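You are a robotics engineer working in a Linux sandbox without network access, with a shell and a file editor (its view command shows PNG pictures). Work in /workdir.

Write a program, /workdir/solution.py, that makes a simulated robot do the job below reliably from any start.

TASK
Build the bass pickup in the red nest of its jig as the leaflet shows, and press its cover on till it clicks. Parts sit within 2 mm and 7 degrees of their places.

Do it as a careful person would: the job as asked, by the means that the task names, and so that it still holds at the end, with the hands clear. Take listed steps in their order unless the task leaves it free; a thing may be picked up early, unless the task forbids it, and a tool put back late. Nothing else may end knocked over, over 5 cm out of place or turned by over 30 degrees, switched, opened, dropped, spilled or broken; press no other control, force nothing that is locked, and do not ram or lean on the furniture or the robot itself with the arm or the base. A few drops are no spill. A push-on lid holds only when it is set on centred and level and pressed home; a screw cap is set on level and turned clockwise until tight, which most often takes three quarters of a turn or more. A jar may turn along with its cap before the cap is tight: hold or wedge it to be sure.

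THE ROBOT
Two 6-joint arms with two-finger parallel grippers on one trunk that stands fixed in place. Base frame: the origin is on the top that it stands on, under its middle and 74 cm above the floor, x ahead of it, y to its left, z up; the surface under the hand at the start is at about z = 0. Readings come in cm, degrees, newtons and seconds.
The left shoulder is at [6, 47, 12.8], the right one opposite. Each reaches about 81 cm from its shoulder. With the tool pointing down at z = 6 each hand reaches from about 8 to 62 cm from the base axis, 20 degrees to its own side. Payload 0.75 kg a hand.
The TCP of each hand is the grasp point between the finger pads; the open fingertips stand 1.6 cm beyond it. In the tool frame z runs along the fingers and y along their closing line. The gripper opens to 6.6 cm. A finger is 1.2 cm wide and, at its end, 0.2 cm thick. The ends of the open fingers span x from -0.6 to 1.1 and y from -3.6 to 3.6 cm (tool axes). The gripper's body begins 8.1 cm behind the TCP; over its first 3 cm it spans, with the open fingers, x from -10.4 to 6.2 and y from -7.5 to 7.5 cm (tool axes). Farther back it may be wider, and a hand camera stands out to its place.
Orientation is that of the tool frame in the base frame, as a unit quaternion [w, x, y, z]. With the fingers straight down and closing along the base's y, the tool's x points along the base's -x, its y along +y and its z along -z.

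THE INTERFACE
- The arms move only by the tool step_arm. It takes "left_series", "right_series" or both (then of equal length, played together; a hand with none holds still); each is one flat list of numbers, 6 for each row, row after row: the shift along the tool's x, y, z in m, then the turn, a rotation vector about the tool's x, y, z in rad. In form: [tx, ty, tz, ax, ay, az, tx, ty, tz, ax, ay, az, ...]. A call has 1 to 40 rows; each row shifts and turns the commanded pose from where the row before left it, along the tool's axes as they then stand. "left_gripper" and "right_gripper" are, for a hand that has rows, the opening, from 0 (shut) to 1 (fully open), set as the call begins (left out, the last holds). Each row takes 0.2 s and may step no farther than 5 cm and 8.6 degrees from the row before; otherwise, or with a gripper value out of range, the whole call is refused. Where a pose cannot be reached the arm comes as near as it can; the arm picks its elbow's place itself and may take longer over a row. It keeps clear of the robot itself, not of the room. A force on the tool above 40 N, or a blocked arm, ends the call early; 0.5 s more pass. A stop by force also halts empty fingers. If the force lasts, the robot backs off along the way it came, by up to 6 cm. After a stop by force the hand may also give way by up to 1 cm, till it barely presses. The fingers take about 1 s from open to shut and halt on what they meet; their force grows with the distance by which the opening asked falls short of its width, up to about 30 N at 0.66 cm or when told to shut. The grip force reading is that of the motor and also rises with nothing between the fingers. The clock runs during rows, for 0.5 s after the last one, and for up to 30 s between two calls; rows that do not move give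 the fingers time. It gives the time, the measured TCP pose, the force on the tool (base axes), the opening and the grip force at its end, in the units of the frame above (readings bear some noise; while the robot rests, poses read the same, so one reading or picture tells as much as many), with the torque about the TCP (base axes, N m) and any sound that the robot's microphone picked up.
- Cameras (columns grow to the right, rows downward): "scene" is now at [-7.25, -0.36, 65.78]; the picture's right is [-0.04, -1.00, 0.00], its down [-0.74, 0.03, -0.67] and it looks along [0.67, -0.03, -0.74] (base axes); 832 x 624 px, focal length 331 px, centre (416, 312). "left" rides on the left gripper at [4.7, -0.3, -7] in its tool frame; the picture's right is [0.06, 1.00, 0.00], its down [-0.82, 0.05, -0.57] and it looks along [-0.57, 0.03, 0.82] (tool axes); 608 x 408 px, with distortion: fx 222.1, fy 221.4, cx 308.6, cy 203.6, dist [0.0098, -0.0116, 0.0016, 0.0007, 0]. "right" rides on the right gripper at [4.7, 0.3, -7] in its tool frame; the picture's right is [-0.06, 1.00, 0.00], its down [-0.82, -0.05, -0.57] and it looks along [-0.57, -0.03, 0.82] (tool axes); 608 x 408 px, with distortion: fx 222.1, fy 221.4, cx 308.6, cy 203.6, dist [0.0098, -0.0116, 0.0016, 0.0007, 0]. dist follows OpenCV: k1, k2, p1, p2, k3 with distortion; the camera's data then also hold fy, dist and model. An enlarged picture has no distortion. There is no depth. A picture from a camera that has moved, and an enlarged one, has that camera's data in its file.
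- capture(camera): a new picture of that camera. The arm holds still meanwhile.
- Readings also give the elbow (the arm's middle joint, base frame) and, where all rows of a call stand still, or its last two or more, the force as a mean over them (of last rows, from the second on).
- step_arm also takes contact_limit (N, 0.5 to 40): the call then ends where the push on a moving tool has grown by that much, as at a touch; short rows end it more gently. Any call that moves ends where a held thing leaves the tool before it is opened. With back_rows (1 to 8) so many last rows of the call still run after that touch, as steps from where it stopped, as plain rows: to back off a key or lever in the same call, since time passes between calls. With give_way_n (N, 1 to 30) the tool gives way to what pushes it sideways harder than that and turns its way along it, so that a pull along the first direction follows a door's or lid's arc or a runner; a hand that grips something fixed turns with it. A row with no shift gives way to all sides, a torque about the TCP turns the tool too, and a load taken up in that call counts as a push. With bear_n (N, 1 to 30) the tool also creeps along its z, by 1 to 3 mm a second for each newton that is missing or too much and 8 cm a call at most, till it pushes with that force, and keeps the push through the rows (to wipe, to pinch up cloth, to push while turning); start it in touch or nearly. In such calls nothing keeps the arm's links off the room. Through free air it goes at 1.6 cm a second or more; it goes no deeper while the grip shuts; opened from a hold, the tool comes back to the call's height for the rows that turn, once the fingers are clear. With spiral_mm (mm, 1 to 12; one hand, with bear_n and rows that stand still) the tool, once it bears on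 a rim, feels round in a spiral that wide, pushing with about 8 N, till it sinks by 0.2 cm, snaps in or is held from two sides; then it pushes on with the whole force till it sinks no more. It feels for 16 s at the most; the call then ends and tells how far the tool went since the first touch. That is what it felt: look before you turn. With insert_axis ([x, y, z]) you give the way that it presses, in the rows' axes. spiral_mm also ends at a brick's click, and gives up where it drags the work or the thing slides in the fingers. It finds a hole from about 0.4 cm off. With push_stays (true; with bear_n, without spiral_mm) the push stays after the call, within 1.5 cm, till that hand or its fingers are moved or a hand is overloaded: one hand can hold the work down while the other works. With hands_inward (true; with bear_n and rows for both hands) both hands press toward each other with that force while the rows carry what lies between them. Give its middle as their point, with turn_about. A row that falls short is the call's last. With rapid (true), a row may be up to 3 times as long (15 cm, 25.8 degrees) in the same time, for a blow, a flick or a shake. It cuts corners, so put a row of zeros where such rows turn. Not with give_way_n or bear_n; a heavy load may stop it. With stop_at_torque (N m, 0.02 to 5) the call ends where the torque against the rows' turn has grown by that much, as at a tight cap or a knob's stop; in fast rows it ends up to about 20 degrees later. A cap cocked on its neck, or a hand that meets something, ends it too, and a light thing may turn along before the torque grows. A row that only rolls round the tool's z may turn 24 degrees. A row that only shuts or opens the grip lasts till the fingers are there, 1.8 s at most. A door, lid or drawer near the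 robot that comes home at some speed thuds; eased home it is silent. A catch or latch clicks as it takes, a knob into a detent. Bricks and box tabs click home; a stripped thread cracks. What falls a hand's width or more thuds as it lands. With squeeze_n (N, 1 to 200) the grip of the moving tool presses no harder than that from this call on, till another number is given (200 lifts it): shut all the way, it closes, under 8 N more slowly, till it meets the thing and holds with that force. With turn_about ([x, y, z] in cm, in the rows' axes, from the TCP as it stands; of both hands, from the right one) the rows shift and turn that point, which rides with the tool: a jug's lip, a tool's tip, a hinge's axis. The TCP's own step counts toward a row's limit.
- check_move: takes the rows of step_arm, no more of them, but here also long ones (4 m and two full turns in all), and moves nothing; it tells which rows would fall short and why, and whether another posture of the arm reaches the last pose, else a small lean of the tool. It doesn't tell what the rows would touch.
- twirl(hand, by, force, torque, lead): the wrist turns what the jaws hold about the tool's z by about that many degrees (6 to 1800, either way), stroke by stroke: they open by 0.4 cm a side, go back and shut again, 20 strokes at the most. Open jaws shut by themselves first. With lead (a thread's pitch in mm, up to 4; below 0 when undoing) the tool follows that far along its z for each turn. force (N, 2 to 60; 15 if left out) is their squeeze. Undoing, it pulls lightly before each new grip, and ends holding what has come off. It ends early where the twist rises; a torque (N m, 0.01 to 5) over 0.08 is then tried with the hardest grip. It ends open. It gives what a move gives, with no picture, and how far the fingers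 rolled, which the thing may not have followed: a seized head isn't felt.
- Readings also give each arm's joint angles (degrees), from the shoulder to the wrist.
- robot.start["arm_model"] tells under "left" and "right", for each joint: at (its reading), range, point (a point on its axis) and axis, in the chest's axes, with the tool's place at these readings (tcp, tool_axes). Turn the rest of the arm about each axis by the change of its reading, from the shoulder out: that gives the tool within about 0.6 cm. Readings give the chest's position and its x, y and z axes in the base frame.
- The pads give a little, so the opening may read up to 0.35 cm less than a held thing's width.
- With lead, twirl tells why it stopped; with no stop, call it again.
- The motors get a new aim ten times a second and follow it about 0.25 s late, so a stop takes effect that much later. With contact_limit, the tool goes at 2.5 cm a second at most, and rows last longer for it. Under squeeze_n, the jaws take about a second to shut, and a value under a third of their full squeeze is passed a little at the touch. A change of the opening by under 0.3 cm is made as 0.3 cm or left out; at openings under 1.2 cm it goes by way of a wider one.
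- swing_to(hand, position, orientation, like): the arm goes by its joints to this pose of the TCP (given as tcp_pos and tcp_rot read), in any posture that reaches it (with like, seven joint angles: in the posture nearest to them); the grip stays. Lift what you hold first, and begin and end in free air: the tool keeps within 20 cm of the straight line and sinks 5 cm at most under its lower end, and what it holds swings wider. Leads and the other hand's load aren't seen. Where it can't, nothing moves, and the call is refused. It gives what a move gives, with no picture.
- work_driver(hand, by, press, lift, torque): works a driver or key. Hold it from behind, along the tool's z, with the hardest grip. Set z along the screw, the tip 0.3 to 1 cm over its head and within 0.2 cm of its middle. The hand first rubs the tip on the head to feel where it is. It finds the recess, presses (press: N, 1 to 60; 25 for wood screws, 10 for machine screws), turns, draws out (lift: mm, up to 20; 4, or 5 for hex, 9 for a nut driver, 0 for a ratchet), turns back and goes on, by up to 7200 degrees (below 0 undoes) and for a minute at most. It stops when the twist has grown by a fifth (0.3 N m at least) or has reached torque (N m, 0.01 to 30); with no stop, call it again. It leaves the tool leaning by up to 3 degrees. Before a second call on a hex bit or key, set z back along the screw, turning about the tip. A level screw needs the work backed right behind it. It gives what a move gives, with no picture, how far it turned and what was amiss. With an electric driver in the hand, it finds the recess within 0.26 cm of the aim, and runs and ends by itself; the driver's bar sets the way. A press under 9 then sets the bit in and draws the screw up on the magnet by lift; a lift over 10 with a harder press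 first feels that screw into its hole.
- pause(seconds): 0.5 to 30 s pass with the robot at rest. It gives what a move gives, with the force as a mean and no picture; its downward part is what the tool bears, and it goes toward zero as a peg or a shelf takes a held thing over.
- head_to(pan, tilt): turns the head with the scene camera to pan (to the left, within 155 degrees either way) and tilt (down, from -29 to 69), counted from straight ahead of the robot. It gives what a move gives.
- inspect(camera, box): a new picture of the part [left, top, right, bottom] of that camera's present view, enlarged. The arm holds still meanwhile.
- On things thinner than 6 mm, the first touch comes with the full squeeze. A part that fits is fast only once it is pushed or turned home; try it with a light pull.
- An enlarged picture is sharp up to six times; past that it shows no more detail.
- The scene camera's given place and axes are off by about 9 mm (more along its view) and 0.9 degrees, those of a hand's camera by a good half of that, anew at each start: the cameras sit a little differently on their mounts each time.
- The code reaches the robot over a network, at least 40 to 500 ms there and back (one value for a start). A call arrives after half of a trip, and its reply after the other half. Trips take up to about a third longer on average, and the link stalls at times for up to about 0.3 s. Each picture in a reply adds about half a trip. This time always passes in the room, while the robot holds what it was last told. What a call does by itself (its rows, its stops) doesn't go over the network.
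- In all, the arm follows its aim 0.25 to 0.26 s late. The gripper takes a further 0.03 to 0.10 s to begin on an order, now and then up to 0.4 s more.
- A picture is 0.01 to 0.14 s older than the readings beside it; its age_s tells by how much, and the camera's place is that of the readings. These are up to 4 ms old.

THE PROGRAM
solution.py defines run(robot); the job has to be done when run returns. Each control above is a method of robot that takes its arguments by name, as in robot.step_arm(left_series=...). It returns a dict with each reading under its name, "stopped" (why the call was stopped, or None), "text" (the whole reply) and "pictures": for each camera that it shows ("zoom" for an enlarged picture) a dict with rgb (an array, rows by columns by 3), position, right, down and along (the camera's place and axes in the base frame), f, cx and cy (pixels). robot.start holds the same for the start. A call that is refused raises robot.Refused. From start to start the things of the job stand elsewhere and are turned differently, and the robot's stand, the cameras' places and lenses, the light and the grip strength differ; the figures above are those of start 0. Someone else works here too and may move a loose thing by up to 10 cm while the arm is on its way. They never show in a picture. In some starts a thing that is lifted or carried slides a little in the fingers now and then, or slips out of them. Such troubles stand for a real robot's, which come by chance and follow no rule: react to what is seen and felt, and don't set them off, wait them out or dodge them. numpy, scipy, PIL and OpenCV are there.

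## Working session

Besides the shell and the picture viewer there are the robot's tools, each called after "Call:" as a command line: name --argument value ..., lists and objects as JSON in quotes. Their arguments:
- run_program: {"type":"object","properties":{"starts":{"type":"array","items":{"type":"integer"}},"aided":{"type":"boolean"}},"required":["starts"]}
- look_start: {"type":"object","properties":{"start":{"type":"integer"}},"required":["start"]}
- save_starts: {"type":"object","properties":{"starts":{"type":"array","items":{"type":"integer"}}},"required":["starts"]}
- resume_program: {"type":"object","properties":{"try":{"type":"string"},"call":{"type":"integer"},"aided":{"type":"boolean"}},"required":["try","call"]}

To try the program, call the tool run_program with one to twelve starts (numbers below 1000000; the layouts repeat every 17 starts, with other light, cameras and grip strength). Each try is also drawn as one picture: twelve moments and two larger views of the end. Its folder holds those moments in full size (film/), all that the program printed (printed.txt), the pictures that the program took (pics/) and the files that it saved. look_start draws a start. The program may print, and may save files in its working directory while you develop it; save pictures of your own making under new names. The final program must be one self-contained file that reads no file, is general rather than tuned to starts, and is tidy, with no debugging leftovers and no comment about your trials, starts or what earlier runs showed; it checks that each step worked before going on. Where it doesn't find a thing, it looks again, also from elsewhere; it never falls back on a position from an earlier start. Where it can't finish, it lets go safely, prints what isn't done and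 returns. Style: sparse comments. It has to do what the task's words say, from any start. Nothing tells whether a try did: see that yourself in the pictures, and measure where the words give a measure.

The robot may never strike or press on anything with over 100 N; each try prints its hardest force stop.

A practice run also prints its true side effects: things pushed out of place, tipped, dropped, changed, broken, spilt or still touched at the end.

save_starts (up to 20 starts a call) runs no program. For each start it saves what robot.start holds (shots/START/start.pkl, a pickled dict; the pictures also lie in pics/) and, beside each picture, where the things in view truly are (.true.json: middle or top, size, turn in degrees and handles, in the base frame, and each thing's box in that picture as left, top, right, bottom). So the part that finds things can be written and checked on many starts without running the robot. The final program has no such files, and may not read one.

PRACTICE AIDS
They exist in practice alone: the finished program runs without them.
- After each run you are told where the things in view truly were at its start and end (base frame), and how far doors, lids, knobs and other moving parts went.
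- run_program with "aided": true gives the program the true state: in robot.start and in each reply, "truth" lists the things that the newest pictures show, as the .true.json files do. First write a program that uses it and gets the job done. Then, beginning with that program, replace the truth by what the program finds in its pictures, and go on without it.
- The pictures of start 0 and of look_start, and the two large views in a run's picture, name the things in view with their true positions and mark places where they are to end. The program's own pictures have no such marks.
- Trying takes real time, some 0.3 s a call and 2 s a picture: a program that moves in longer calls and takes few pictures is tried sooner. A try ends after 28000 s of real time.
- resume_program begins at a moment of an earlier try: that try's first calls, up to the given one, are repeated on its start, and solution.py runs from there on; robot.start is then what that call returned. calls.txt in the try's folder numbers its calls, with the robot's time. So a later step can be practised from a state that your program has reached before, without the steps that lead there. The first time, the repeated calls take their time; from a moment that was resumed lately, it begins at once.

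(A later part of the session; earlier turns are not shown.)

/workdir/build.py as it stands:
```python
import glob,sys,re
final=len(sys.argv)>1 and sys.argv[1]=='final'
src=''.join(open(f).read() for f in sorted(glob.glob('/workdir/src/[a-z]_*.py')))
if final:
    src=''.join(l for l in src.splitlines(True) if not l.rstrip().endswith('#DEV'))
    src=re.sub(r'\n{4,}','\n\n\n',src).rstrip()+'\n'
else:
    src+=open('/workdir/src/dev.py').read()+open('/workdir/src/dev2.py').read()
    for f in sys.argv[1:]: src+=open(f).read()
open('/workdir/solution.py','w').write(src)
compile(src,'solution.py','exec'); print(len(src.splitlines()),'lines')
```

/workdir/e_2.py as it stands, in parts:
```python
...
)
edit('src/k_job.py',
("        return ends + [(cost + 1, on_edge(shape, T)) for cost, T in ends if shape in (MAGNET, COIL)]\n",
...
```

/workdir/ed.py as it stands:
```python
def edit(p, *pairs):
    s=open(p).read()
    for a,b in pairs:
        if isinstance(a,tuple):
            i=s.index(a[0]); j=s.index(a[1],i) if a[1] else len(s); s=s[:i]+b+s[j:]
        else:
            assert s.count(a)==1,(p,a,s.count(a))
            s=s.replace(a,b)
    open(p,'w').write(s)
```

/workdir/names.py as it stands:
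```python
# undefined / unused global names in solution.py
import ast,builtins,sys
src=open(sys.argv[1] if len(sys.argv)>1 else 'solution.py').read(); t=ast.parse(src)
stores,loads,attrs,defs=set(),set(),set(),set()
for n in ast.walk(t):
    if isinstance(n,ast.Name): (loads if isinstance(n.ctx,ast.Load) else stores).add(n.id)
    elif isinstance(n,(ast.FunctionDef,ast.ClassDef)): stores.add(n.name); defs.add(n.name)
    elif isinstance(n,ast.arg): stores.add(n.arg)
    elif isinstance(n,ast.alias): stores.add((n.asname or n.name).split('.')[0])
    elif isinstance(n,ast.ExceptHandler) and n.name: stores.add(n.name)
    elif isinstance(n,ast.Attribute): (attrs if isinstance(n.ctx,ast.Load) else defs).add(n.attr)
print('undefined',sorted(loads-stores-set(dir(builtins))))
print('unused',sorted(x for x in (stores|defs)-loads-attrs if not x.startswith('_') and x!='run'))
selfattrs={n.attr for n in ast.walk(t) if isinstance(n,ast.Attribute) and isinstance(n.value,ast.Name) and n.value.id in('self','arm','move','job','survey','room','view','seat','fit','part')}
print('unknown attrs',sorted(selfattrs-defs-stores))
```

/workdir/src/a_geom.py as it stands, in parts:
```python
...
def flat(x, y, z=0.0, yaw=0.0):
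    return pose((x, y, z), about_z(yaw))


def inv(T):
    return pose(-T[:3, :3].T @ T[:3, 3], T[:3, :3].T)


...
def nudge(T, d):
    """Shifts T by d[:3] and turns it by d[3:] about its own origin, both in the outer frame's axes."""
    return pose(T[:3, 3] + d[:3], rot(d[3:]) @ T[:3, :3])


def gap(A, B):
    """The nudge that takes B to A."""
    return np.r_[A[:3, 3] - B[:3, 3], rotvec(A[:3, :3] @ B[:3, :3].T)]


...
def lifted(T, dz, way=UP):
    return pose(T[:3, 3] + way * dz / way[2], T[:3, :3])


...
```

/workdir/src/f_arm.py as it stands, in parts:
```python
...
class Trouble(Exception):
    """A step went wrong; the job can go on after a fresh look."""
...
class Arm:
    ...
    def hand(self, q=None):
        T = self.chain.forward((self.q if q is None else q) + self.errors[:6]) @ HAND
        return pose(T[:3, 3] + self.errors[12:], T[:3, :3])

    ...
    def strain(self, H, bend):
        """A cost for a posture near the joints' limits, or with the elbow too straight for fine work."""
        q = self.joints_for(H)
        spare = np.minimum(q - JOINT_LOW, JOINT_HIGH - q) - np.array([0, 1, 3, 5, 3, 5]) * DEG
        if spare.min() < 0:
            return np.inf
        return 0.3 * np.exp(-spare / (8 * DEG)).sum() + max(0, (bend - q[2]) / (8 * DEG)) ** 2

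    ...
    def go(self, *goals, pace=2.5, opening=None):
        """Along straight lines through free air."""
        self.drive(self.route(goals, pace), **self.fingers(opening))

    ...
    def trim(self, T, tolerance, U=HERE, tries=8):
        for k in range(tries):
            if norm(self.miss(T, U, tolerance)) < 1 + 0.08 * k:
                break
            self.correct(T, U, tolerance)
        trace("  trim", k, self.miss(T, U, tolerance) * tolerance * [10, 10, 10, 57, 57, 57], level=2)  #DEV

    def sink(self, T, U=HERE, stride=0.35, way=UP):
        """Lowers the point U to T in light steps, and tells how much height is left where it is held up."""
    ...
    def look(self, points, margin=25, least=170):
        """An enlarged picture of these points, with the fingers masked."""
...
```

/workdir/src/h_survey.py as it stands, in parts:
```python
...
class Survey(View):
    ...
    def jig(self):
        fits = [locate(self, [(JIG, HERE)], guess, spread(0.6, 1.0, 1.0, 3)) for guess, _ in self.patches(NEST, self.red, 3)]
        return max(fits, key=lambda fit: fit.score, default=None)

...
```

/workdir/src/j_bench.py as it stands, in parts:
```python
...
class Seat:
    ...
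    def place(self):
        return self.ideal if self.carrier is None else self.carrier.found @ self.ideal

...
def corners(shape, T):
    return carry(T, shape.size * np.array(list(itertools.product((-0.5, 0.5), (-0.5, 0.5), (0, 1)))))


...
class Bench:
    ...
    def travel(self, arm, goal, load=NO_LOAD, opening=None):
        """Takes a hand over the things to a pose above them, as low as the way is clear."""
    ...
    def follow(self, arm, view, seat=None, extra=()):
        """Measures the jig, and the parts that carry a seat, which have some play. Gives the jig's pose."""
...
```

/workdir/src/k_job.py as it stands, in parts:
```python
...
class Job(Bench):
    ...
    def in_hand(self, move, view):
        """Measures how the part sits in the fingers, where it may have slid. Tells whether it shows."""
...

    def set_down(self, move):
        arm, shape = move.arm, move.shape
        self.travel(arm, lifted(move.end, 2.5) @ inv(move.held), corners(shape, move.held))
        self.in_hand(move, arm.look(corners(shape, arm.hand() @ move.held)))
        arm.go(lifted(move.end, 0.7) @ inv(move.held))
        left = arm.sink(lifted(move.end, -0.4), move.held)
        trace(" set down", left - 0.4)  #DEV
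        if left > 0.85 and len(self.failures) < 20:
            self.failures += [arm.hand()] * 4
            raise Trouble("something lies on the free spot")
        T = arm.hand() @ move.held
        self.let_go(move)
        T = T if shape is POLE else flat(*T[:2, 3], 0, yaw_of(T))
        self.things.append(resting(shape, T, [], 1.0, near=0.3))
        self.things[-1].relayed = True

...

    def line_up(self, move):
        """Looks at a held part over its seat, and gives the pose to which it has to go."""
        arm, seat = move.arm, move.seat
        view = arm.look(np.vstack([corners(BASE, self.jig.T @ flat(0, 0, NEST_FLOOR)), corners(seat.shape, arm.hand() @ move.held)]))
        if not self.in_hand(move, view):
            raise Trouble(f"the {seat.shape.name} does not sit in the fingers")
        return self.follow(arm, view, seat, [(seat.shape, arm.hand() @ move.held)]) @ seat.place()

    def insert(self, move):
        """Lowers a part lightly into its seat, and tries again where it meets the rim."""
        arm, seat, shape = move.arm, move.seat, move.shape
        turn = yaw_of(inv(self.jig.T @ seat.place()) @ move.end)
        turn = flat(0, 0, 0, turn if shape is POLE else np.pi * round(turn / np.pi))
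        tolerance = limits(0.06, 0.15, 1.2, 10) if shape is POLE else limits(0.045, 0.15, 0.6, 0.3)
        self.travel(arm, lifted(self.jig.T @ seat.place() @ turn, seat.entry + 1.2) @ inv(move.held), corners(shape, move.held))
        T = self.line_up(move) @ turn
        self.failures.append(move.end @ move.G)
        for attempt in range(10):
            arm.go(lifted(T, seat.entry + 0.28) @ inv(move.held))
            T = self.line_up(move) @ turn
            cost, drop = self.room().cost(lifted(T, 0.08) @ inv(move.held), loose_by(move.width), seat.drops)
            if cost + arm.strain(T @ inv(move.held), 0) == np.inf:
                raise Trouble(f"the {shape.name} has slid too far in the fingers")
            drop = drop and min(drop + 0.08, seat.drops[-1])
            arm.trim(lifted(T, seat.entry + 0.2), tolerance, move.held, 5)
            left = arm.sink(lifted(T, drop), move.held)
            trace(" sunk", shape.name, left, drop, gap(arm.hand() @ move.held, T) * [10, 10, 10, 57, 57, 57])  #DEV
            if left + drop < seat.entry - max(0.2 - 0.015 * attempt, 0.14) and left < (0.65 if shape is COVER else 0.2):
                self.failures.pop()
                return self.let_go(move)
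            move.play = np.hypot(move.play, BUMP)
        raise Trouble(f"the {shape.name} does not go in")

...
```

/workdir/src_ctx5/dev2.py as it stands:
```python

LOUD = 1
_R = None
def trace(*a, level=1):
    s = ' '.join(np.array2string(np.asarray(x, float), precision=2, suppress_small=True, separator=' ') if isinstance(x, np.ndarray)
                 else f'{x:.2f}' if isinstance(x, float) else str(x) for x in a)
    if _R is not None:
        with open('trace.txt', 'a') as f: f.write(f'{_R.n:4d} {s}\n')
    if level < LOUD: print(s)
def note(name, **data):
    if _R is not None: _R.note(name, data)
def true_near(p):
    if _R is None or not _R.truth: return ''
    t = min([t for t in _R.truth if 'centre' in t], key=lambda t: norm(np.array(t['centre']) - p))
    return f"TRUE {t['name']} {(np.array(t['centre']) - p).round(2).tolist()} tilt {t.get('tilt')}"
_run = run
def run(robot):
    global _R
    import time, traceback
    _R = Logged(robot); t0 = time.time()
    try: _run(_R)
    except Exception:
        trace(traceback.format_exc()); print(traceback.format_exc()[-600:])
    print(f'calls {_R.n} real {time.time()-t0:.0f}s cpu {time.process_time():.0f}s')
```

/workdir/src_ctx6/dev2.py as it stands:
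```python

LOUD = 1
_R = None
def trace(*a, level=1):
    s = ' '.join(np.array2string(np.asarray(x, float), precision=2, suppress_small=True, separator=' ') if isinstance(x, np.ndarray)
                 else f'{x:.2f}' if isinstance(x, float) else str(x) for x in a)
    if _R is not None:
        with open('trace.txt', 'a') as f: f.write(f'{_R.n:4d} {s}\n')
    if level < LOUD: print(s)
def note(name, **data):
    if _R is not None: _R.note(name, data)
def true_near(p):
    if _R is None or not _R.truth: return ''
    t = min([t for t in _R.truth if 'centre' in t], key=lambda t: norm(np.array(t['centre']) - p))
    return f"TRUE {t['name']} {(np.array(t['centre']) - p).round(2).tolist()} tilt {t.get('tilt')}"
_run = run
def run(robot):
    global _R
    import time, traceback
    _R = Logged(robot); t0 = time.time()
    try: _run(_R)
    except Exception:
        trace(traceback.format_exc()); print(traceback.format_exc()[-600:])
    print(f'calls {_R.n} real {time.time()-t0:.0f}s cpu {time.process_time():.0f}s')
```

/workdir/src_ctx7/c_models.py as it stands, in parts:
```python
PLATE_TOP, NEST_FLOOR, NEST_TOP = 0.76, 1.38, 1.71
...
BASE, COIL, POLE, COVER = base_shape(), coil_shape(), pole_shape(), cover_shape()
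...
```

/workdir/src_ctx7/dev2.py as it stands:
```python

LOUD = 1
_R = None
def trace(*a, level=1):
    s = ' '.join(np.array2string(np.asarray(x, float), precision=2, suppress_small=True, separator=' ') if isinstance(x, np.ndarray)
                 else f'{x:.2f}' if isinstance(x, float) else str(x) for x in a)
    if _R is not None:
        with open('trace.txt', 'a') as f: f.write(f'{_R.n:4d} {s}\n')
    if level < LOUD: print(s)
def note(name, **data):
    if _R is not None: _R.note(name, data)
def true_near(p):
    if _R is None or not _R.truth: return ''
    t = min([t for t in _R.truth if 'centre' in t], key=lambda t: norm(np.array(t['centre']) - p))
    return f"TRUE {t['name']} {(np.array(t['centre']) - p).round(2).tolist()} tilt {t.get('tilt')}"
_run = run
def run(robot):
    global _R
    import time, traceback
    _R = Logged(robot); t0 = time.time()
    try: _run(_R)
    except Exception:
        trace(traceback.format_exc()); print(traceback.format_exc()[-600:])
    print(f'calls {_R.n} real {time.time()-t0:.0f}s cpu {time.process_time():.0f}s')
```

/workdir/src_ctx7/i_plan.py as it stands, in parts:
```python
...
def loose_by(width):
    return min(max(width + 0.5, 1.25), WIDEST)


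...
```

View /workdir/v/a.png

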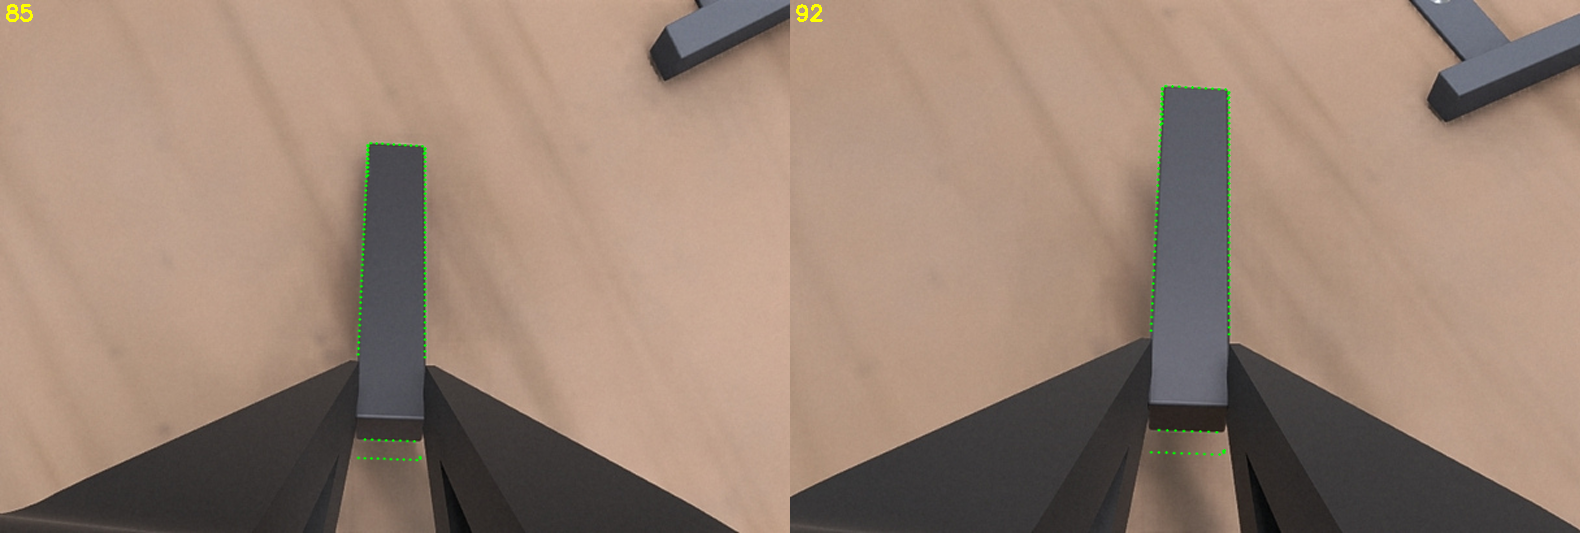

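```bash
cd /workdir; python3 - <<'E'
from ed import edit
edit('src/k_job.py',
(("    def set_down(self","        T = arm.hand() @ move.held\n"),'''    def landing(self, move):
        """The hand's pose that sets a part on its spot; as level as the room allows, if the part has slid."""
        room, planned, floor = self.room(), move.end @ move.G, corners(move.shape, move.end)[:, 2].min()
        for share in (1, 0.7, 0.4, 0):
            H = nudge(planned, share * gap(move.end @ inv(move.held), planned))
            H = lifted(H, floor - corners(move.shape, H @ move.held)[:, 2].min())
            if room.cost(lifted(H, 0.3), loose_by(move.width))[0] + move.arm.strain(H, 0) < 12:
                break
        return H

    def set_down(self, move):
        arm, shape = move.arm, move.shape
        self.travel(arm, lifted(self.landing(move), 3), corners(shape, move.held))
        self.in_hand(move, arm.look(corners(shape, arm.hand() @ move.held)))
        H = self.landing(move)
        arm.go(lifted(H, 0.9))
        left = arm.sink(lifted(H, -0.4))
        trace(" set down", left - 0.4)  #DEV
        if left > 1.0 and len(self.failures) < 12:
            self.failures += [move.end @ move.G] * 4
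            raise Trouble("something lies on the free spot")
'''),
(("    def line_up(self","    def insert(self"),'''    def line_up(self, move, turn):
        """Looks at a held part over its seat. Gives the pose to which it has to go, and how far it has to slide."""
        arm, seat = move.arm, move.seat
        view = arm.look(np.vstack([corners(BASE, self.jig.T @ flat(0, 0, NEST_FLOOR)), corners(seat.shape, arm.hand() @ move.held)]))
        if not self.in_hand(move, view):
            raise Trouble(f"the {seat.shape.name} does not sit in the fingers")
        T = self.follow(arm, view, seat, [(seat.shape, arm.hand() @ move.held)]) @ seat.place() @ turn
        cost, drop = self.room().cost(lifted(T, 0.08) @ inv(move.held), loose_by(move.width), seat.drops)
        if cost + arm.strain(T @ inv(move.held), 0) == np.inf:
            raise Trouble(f"the {seat.shape.name} has slid too far in the fingers")
        return T, drop and min(drop + 0.08, seat.drops[-1])

'''),
("        T = self.line_up(move) @ turn\n        self.failures","        T, _ = self.line_up(move, turn)\n        self.failures"),
(("            T = self.line_up(move) @ turn\n","            arm.trim(lifted(T, seat.entry + 0.2)"),"            T, drop = self.line_up(move, turn)\n"))
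E
python3 build.py; awk '$1>=62 && $1<=196' runs/026_start209/trace.txt | grep -E "MOVE|sunk|CHECK|gripped|in hand|measure|TROUBLE" | cut -c1-190 | awk 'NR<=22 || NR>38'
```

```text
2194 lines
  62  gripped 4.68 31.30 [ 0.14 -1.2   0.25  0.37  1.04 -0.1 ]
  65   in hand 0.86 457 [ 0.03 -0.11  0.02 -0.05 -0.02 -0.  ] | 0.86 457 [ 0.04  0.02 -0.14]  TRUE pickup base plate [-0.59, -0.18, -0.01] tilt 0
  67   in hand 0.86 457 [ 0.02 -0.09  0.01 -0.04 -0.01 -0.02] | 0.86 457 [ 0.02  0.01 -0.06]  TRUE pickup base plate [-0.51, -0.23, -0.04] tilt 0
  75  sunk base plate 0.06 0.00 [ 0.54 -1.05  0.59  0.48  0.36  0.09]
  79   measure base plate 0.78 666 1.12 [-0.32 -0.02  0.06 -0.05 -0.    0.02]
  79   measure base plate 0.79 666 0.06 [-0.33  0.06  0.2  -0.18 -0.04  0.04]
  79 CHECK base plate True 0.78 0.16 0.79 0.03 TRUE pickup base plate [-0.52, -0.17, 0.08] tilt 0
  79 MOVE magnet left 0.07 [19.9 13.8 -0. ] [34.4  3.1] G [0.  0.4 0.  0. ] 2.19
  89  gripped 1.10 20.80 [ 0.56 -0.56  0.58  0.31  0.26  0.11]
  92   in hand 0.78 107 [ 0.35  0.02 -0.07  0.03 -0.09 -0.01] | 0.89 110 [-1.05 -0.64 -2.18]  TRUE bar magnet [-0.52, -0.31, -0.15] tilt 1
  92   measure base plate 0.77 291 0.85 [-0.4   0.02  0.09 -0.   -0.01 -0.  ]
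  94   in hand 0.75 107 [ 0.42 -0.01 -0.08  0.   -0.13 -0.  ] | 0.83 119 [ 0.03  1.35 -4.4 ]  TRUE bar magnet [-0.59, -0.31, -0.19] tilt 1
  94   measure base plate 0.78 281 0.95 [-0.41  0.04  0.1  -0.01  0.    0.  ]
  99  sunk magnet 0.31 0.00 [ 0.06  0.01  3.09 -0.13  0.03 -0.18]
 101   in hand 0.88 106 [-0.28 -0.04  0.12  0.05  0.98  0.  ] | 0.89 106 [-0.37 -0.05  2.57]  TRUE pickup base plate [-0.51, -0.2, -0.2] tilt 0
 101   measure base plate 0.75 285 1.31 [-0.5  -0.19  0.1  -0.   -0.01 -0.06]
 109  sunk magnet 0.31 0.00 [-0.49  1.02  3.06 -0.51  0.09 -0.02]
 111   in hand 0.90 109 [-1.02 -0.05  0.93  0.02  1.19  0.09] | 0.90 110 [-1.59 -0.1   1.74]  TRUE bar magnet [-0.52, -0.17, -0.27] tilt 2
 111   measure base plate 0.76 267 0.95 [-0.48 -0.15  0.09 -0.01 -0.01  0.  ]
 115  sunk magnet 0.35 0.00 [ 0.4  -0.01  3.48  0.53  0.21  0.1 ]
 117   in hand 0.89 109 [-0.83 -0.11  1.15  0.05  0.97 -0.02] | 0.89 109 [-1.21  0.46  1.16]  TRUE pickup base plate [-0.53, -0.1, -0.19] tilt 0
 117   measure base plate 0.79 297 0.53 [-0.51 -0.13  0.07 -0.    0.   -0.  ]
 173   in hand 0.86 108 [-0.78 -0.01  1.24  0.03  1.08  0.17] | 0.82 108 [-0.47  1.25  0.9 ]  TRUE bar magnet [-0.5, -0.25, -0.2] tilt 2
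 173   measure base plate 0.79 273 0.72 [-0.54 -0.53  0.08 -0.01  0.    0.06]
 181  sunk magnet 0.26 0.00 [ 0.4   0.16  2.57  0.91  0.1  -0.01]
 181 TROUBLE the magnet does not go in
 184   in hand 0.94 113 [-0.62 -0.07  0.87  0.1   0.45  0.14] | 0.86 105 [-2.3  -4.03  7.83]  TRUE bar magnet [-0.33, -0.19, -0.31] tilt 0
 194   measure magnet 0.10 146 1.60 [-0.54 -0.15 -0.    0.   -0.   -0.08]
 194   measure magnet 0.86 138 5.81 [ 0.01  1.45 -2.45 -5.9   0.16 -0.17]
 194 CHECK magnet False 0.10 0.93 0.86 -0.17 TRUE pickup base plate [-0.61, -0.09, 0.37] tilt 0
```

```bash
cd /workdir && python3 build.py && python3 names.py; wc -l src/*.py solution.py; ls runs | tail -12
```

```text
2194 lines
undefined []
unused []
unknown attrs []
   110 src/a_geom.py
   125 src/b_shape.py
   128 src/c_models.py
   230 src/d_vision.py
    21 src/dev.py
    24 src/dev2.py
    10 src/e1.py
    42 src/e2.py
    35 src/e3.py
    42 src/e4.py
    14 src/e5.py
    12 src/e6.py
    30 src/e7.py
    12 src/e8.py
    57 src/e_kin.py
    26 src/exp_base.py
   251 src/f_arm.py
    83 src/g_rig.py
   286 src/h_survey.py
   182 src/i_plan.py
   384 src/j_bench.py
   313 src/k_job.py
  2194 solution.py
  4611 total
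025_start121
025_start125
025_start149
025_start157
026_start120
026_start13
026_start157
026_start201
026_start209
026_start21
026_start212
026_start214
```

```bash
cd /workdir && cat src/k_job.py
```

```text
# ---------------------------------------------------------------- the job

EASY, DETOUR = 4.0, 2.5
MOST_ROUNDS, MOST_SETBACKS = 80, 8
SLIDE, BUMP = np.array([[0.1, 0.03, 0.3, 0.6, 7.0, 0.6], [0.02, 0, 0.07, 0.1, 1.0, 0.1]]) * [1, 1, 1, DEG, DEG, DEG]
PRESSES = ((18, 0), (24, 0), (29, 0), (27, 2.5), (27, -2.5), (33, 0))


class Job(Bench):
    """Picks the parts up and puts them in their seats."""

    def __init__(self, robot):
        super().__init__(robot)
        self.carried, self.at_jig = None, False

    def loose(self):
        return [thing for thing in self.things if thing.shape not in (RACK, REST)]

    def free_ends(self, shape, room):
        """Poses on free spots of the table from which the jig is easy to reach, with their costs."""
        rim = np.vstack([circle(r).samples(0.8)[0] for r in (0.3, shape.size[0] / 4, shape.size[0] / 2 + 0.5)])
        shoulder, spots = self.nearest_arm(self.jig.T).chain.shoulder, []
        for x, y in itertools.product(np.arange(15, 44, 1.5), np.arange(-27, 31, 1.5)):
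            P = np.c_[rim + [x, y], np.full(len(rim), 0.1)]
            if (free := room.distance(P)) > 0.4 and not self.survey.crowded(P).any():
                spots.append((3 * np.exp(-free / 1.2) + max(0, norm(shoulder[:2] - [x, y]) - 51) / 2, x, y))
        chosen = []
        for cost, x, y in sorted(spots):
            if all(np.hypot(x - a, y - b) > 5 for _, a, b in chosen):
                chosen.append((cost, x, y))
        ends = [(cost, flat(x, y, 0, yaw)) for cost, x, y in chosen[:12] for yaw in np.arange(12) * np.pi / 6]
        if shape is POLE:
            return ends + [(cost + 8, T @ inv(flank_of(POLE))) for cost, T in ends]
        return ends + [(cost + 1, on_edge(shape, T)) for cost, T in ends if shape in (MAGNET, COIL)]

    def seat_move(self, parts, seat):
        ends = [(0, T) for T in likenesses(seat.shape, self.jig.T @ seat.place())]
        return best_move(self.arms, {part: self.room(part) for part in parts}, ends, seat)

    def relay(self, parts, bound=30.0):
        """The cheapest move of one of some parts to a free spot."""
        best = None
        for part in parts:
            room = self.room(part)
            move = best_move(self.arms, {part: room}, self.free_ends(part.shape, room), None, best.cost if best else bound)
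            best = move or best
        return best

    def next_move(self):
        """The move that fills the next seat, or one that clears the way for it."""
        seat = self.vacant()[0]
        parts = [part for part in self.loose() if part.shape is seat.shape]
        if not parts:
            raise Trouble(f"no {seat.shape.name} is to be seen")
        on_jig = [part for part in self.loose() if JIG.solids[0][0].distance(carry(inv(self.jig.T), part.T[:3, 3])[:2]) < 0]
        in_way = [part for part in on_jig if part not in parts]
        if in_way:
            move = self.relay(in_way) or self.relay([part for part in self.loose() if touching(part, in_way)])
        else:
            parts = on_jig or parts
            move = self.seat_move(parts, seat)
            if move is None or move.cost > EASY:
                near = [part for part in self.loose() if touching(part, parts) and not (move and part.relayed)]
                move = self.relay(near, move.cost - DETOUR if move else 30) or move
        if move is None:
            self.things = [thing for thing in self.things if thing not in (in_way or parts)]
            self.phantoms += [(part.shape, middle_of(part.shape, part.T)) for part in in_way or parts]
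            raise Trouble(f"there is no way to get the {seat.shape.name} to its place")
        return move

    def take(self, move):
        """Picks a part up. Tells False if a closer look calls for a new plan."""
        arm, part, G = move.arm, move.part, move.turn @ move.G
        self.failures.append(part.T @ G)
        self.travel(arm, at_height(part.T @ G, part.T[2, 3] + 5.5), opening=move.opening)
        if (T := self.find(arm, part)) is None:
            self.failures.pop()
            return False
        near = [(part.shape, T)] + neighbours(self.placed(part), T @ G, 1.5)
        top = max(corners(shape, U)[:, 2].max() for shape, U in near)
        rise = top + 0.5 - carry(T @ G, finger_points(move.opening))[:, 2].min()
        way = way_out(T @ G)
        arm.go(lifted(T @ G, rise, way))
        if (T := self.sight(arm, part)) is None:
            raise Trouble(f"the {part.shape.name} is not where it was")
        arm.trim(lifted(T @ G, rise, way), limits(0.09, 0.3, 1.0, 1.0), tries=5)
        arm.sink(T @ G, stride=0.7, way=way)
        arm.trim(T @ G, limits(0.11, 0.07, 1.6, 1.2), tries=10)
        trace(" at grasp", gap(arm.hand(), T @ G) * [10, 10, 10, 57, 57, 57])  #DEV
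        if abs(gap(arm.hand(), T @ G)[2]) > 0.17:
            raise Trouble(f"the fingers do not get down beside the {part.shape.name}")
        self.carried = move
        self.things.remove(part)
        # Closing centres and squares the part; along the fingers it stays as it lay.
        move.held = move.taken = nudge(move.held, gap(inv(arm.hand()) @ T @ move.turn, move.held) * [1, 0, 1, 0, 1, 0])
        before = arm.hand()
        arm.grip(0, SQUEEZES.get(part.shape, 15))
        move.play = np.hypot(move.play, gap(inv(before) @ arm.hand(), HERE) * [0.7, 0, 0.7, 0, 0.7, 0])
        trace(" gripped", arm.width, arm.reply[arm.side + "_grasp_force"], gap(arm.hand(), T @ G) * [10, 10, 10, 57, 57, 57])  #DEV
        if not move.width - 0.35 < arm.width < move.width + (0.6 if part.shape is BASE else 0.25):
            self.phantoms.append((part.shape, middle_of(part.shape, T)))
            self.let_go(move)
            raise Trouble(f"the {part.shape.name} is not in the fingers")
        arm.go(lifted(arm.hand(), 1.0))
        self.failures.pop()
        return True

    def in_hand(self, move, view):
        """Measures how the part sits in the fingers, where it may have slid. Tells whether it shows."""
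        H = move.arm.hand()
        about_pads = lever((H @ move.taken)[:3, 3] - carry(H, 0.4 * UP)) @ both(H)
        doubts = [about_pads @ np.diag(play ** 2) @ about_pads.T for play in (move.play, np.hypot(move.play, SLIDE))]
        doubts[1] = doubts[1] + spread(0, 0.35, 0, 0)
        firm, slid = (locate(view, [(move.shape, HERE)], H @ move.taken, doubt) for doubt in doubts)
        rise = (carry(slid.T @ move.G, 0.4 * UP) - carry(firm.T @ move.G, 0.4 * UP))[2]
        has_slid = slid.score > firm.score + 0.12 and slid.count > 0.8 * firm.count and rise < 0.15
        fit, hold = (slid if has_slid else firm), np.linalg.inv(doubts[int(has_slid)])
        # One picture tells little of how far away the part is.
        depth = np.r_[middle_of(move.shape, fit.T) - view.camera[:3, 3], 0, 0, 0] * 0.025 / move.shape.size[1]
        pitch = np.r_[0, 0, 0, H[:3, 1]] * 1.5 * DEG
        info, pull = fit.softened(np.outer(depth, depth) + np.outer(pitch, pitch))
        T = nudge(fit.T, np.linalg.solve(info + hold, pull + hold @ gap(H @ move.taken, fit.T)))
        trace("  in hand", firm.score, firm.count, gap(inv(H) @ T, move.taken) * [10, 10, 10, 57, 57, 57], "|", slid.score, slid.count, (gap(inv(H) @ slid.T, move.taken) * [10, 10, 10, 57, 57, 57])[[0, 2, 4]], "SLID" * int(has_slid), true_near(middle_of(move.shape, T)))  #DEV
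        note("fit", shape=move.shape.name, T=fit.T, prior=H @ move.taken, doubt=doubts[0], camera=view.camera, others=[], score=fit.score)  #DEV
        if fit.score < 0.4 or not move.arm.holds():
            return False
        move.held = inv(H) @ T
        if has_slid:
            move.taken, move.play = move.held, np.hypot(move.play, 2 * BUMP)
        return True

    def let_go(self, move):
        move.arm.grip(loose_by(max(move.width, move.arm.width)))
        self.carried = None
        H = move.arm.hand()
        move.arm.go(lifted(H, 0.6, way_out(H)), lifted(H, 3.5, way_out(H)), pace=1.0)

    def landing(self, move):
        """The hand's pose that sets a part on its spot; as level as the room allows, if the part has slid."""
        room, planned, floor = self.room(), move.end @ move.G, corners(move.shape, move.end)[:, 2].min()
        for share in (1, 0.7, 0.4, 0):
            H = nudge(planned, share * gap(move.end @ inv(move.held), planned))
            H = lifted(H, floor - corners(move.shape, H @ move.held)[:, 2].min())
            if room.cost(lifted(H, 0.3), loose_by(move.width))[0] + move.arm.strain(H, 0) < 12:
                break
        return H

    def set_down(self, move):
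        arm, shape = move.arm, move.shape
        self.travel(arm, lifted(self.landing(move), 3), corners(shape, move.held))
        self.in_hand(move, arm.look(corners(shape, arm.hand() @ move.held)))
        H = self.landing(move)
        arm.go(lifted(H, 0.9))
        left = arm.sink(lifted(H, -0.4))
        trace(" set down", left - 0.4)  #DEV
        if left > 1.0 and len(self.failures) < 12:
            self.failures += [move.end @ move.G] * 4
            raise Trouble("something lies on the free spot")
        T = arm.hand() @ move.held
        self.let_go(move)
        T = T if shape is POLE else flat(*T[:2, 3], 0, yaw_of(T))
        self.things.append(resting(shape, T, [], 1.0, near=0.3))
        self.things[-1].relayed = True

    def unload(self):
        """Sets down on the table what a hand still holds."""
        if (move := self.carried) is not None:
            move.arm.go(lifted(move.arm.hand(), 1.0))
            if move.arm.holds():
                room = self.room()
                _, end, _ = cheapest(move.arm, self.free_ends(move.shape, room), move.G, 40,
                                     lambda H: room.cost(H, loose_by(move.width)), np.inf)
                move.end = move.part.T @ move.turn if end is None else end
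                self.set_down(move)
            else:
                self.carried, self.lost_at = None, move.arm.hand()

    def line_up(self, move, turn):
        """Looks at a held part over its seat. Gives the pose to which it has to go, and how far it has to slide."""
        arm, seat = move.arm, move.seat
        view = arm.look(np.vstack([corners(BASE, self.jig.T @ flat(0, 0, NEST_FLOOR)), corners(seat.shape, arm.hand() @ move.held)]))
        if not self.in_hand(move, view):
            raise Trouble(f"the {seat.shape.name} does not sit in the fingers")
        T = self.follow(arm, view, seat, [(seat.shape, arm.hand() @ move.held)]) @ seat.place() @ turn
        cost, drop = self.room().cost(lifted(T, 0.08) @ inv(move.held), loose_by(move.width), seat.drops)
        if cost + arm.strain(T @ inv(move.held), 0) == np.inf:
            raise Trouble(f"the {seat.shape.name} has slid too far in the fingers")
        return T, drop and min(drop + 0.08, seat.drops[-1])

    def insert(self, move):
        """Lowers a part lightly into its seat, and tries again where it meets the rim."""
        arm, seat, shape = move.arm, move.seat, move.shape
        turn = yaw_of(inv(self.jig.T @ seat.place()) @ move.end)
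        turn = flat(0, 0, 0, turn if shape is POLE else np.pi * round(turn / np.pi))
        tolerance = limits(0.06, 0.15, 1.2, 10) if shape is POLE else limits(0.045, 0.15, 0.6, 0.3)
        self.travel(arm, lifted(self.jig.T @ seat.place() @ turn, seat.entry + 1.2) @ inv(move.held), corners(shape, move.held))
        T, _ = self.line_up(move, turn)
        self.failures.append(move.end @ move.G)
        for attempt in range(10):
            arm.go(lifted(T, seat.entry + 0.28) @ inv(move.held))
            T, drop = self.line_up(move, turn)
            arm.trim(lifted(T, seat.entry + 0.2), tolerance, move.held, 5)
            left = arm.sink(lifted(T, drop), move.held)
            trace(" sunk", shape.name, left, drop, gap(arm.hand() @ move.held, T) * [10, 10, 10, 57, 57, 57])  #DEV
            if left + drop < seat.entry - max(0.2 - 0.015 * attempt, 0.14) and left < (0.65 if shape is COVER else 0.2):
                self.failures.pop()
                return self.let_go(move)
            move.play = np.hypot(move.play, BUMP)
        raise Trouble(f"the {shape.name} does not go in")

    def press(self, T, shape, force, along=0.0):
        """Presses with the shut fingers on a part at T."""
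        top = T @ pose((along, 0, shape.size[2]))
        arm = self.nearest_arm(top)
        H = square_to(arm, top, 0)
        self.travel(arm, lifted(H, 2.5), opening=0)
        arm.go(lifted(H, 1.2))
        arm.trim(lifted(H, 1.2), limits(0.1, 0.3, 2, 3))
        left = arm.sink(lifted(H, -0.2)) - 0.2
        trace(" touch at", left)  #DEV
        if left < 0.5:
            arm.push(force)
        arm.go(lifted(arm.hand(), 0.8), lifted(H, 2.5))
        if not -0.15 < left < 0.5:
            raise Trouble(f"the {shape.name} is not at the height where it should be pressed")

    def press_cover(self, seat):
        for force, along in PRESSES:
            if not any(arm.heard_click for arm in self.arms):
                self.press(self.jig.T @ seat.place(), COVER, force, along)
        if not any(arm.heard_click for arm in self.arms):
            raise Trouble("the cover does not click")
        self.record(seat, seat.place())

    def see_home(self, arm, seat):
        """Looks from the side at a part that was let go of, and gives it a light push if it has stuck on its way."""
        for pushed in (False, True):
            view = self.side_view(arm)
            fit = self.check(view, self.follow(arm, view, seat, [(seat.shape, self.jig.T @ seat.place())]), seat)
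            if seat.found is not None:
                return
            off = gap(fit.T, self.jig.T @ seat.place())
            if pushed or fit.score < 0.6 or not 0.1 < off[2] < seat.entry - 0.2 or norm(off[:2]) > 0.12:
                raise Trouble(f"the {seat.shape.name} is not in its place")
            self.press(fit.T, seat.shape, 8)

    def make(self, move):
        if move.seat is None:
            return self.set_down(move)
        self.at_jig = True
        for arm in self.arms:
            arm.heard_click = False
        self.insert(move)
        if move.shape is COVER:
            self.press_cover(move.seat)
        else:
            self.see_home(move.arm, move.seat)
        self.at_jig = False

    def recover(self):
        """Sets down what a hand still holds, and finds out afresh where everything is."""
        self.unload()
        astray = self.review() if self.at_jig else []
        self.at_jig = False
        self.take_stock(astray)

    def build(self):
        """Works move by move till the job is done, or till setbacks follow each other for too long."""
        setbacks, stale, trouble = 0, True, None
        for _ in range(MOST_ROUNDS):
            if not self.vacant() or setbacks >= MOST_SETBACKS:
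                break
            before = len(self.vacant())
            try:
                if stale:
                    self.recover()
                    stale = False
                move = self.next_move()
                trace("MOVE" if move.seat else "RELAY", move.shape.name, move.arm.side, move.cost, move.part.T[:3, 3].round(1), move.end[:2, 3].round(1), "G", (gap(move.G, HERE) * [1, 1, 1, 57, 57, 57])[[0, 2, 4, 5]].round(1), move.opening)  #DEV
                if self.take(move):
                    self.make(move)
                else:
                    setbacks += 0.5
            except (Trouble, self.robot.Refused) as error:
                trace("TROUBLE", error, level=0)  #DEV
                setbacks, stale, trouble = setbacks + 1, True, error
            if len(self.vacant()) < before:
                setbacks = 0
        return trouble

    def withdraw(self):
        for action in (self.unload, *(functools.partial(self.park, arm) for arm in self.arms)):
            try:
                action()
            except (Trouble, self.robot.Refused) as trouble:
                print("While withdrawing:", trouble)


def touching(part, others):
    """Whether a part is one of some others, or within a finger's room of one."""
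    P = carry(part.T, part.shape.P[::4])
    return any(other.shape.distance(carry(inv(other.T), P)).min() < 1.5 for other in others)


def run(robot):
    job = Job(robot)
    trouble = job.build()
    job.withdraw()
    if job.vacant():
        print("Not done:", ", ".join(seat.shape.name for seat in job.vacant()), "- at last,", trouble)
    else:
        print("The pickup is built, and its cover has clicked home.")
```

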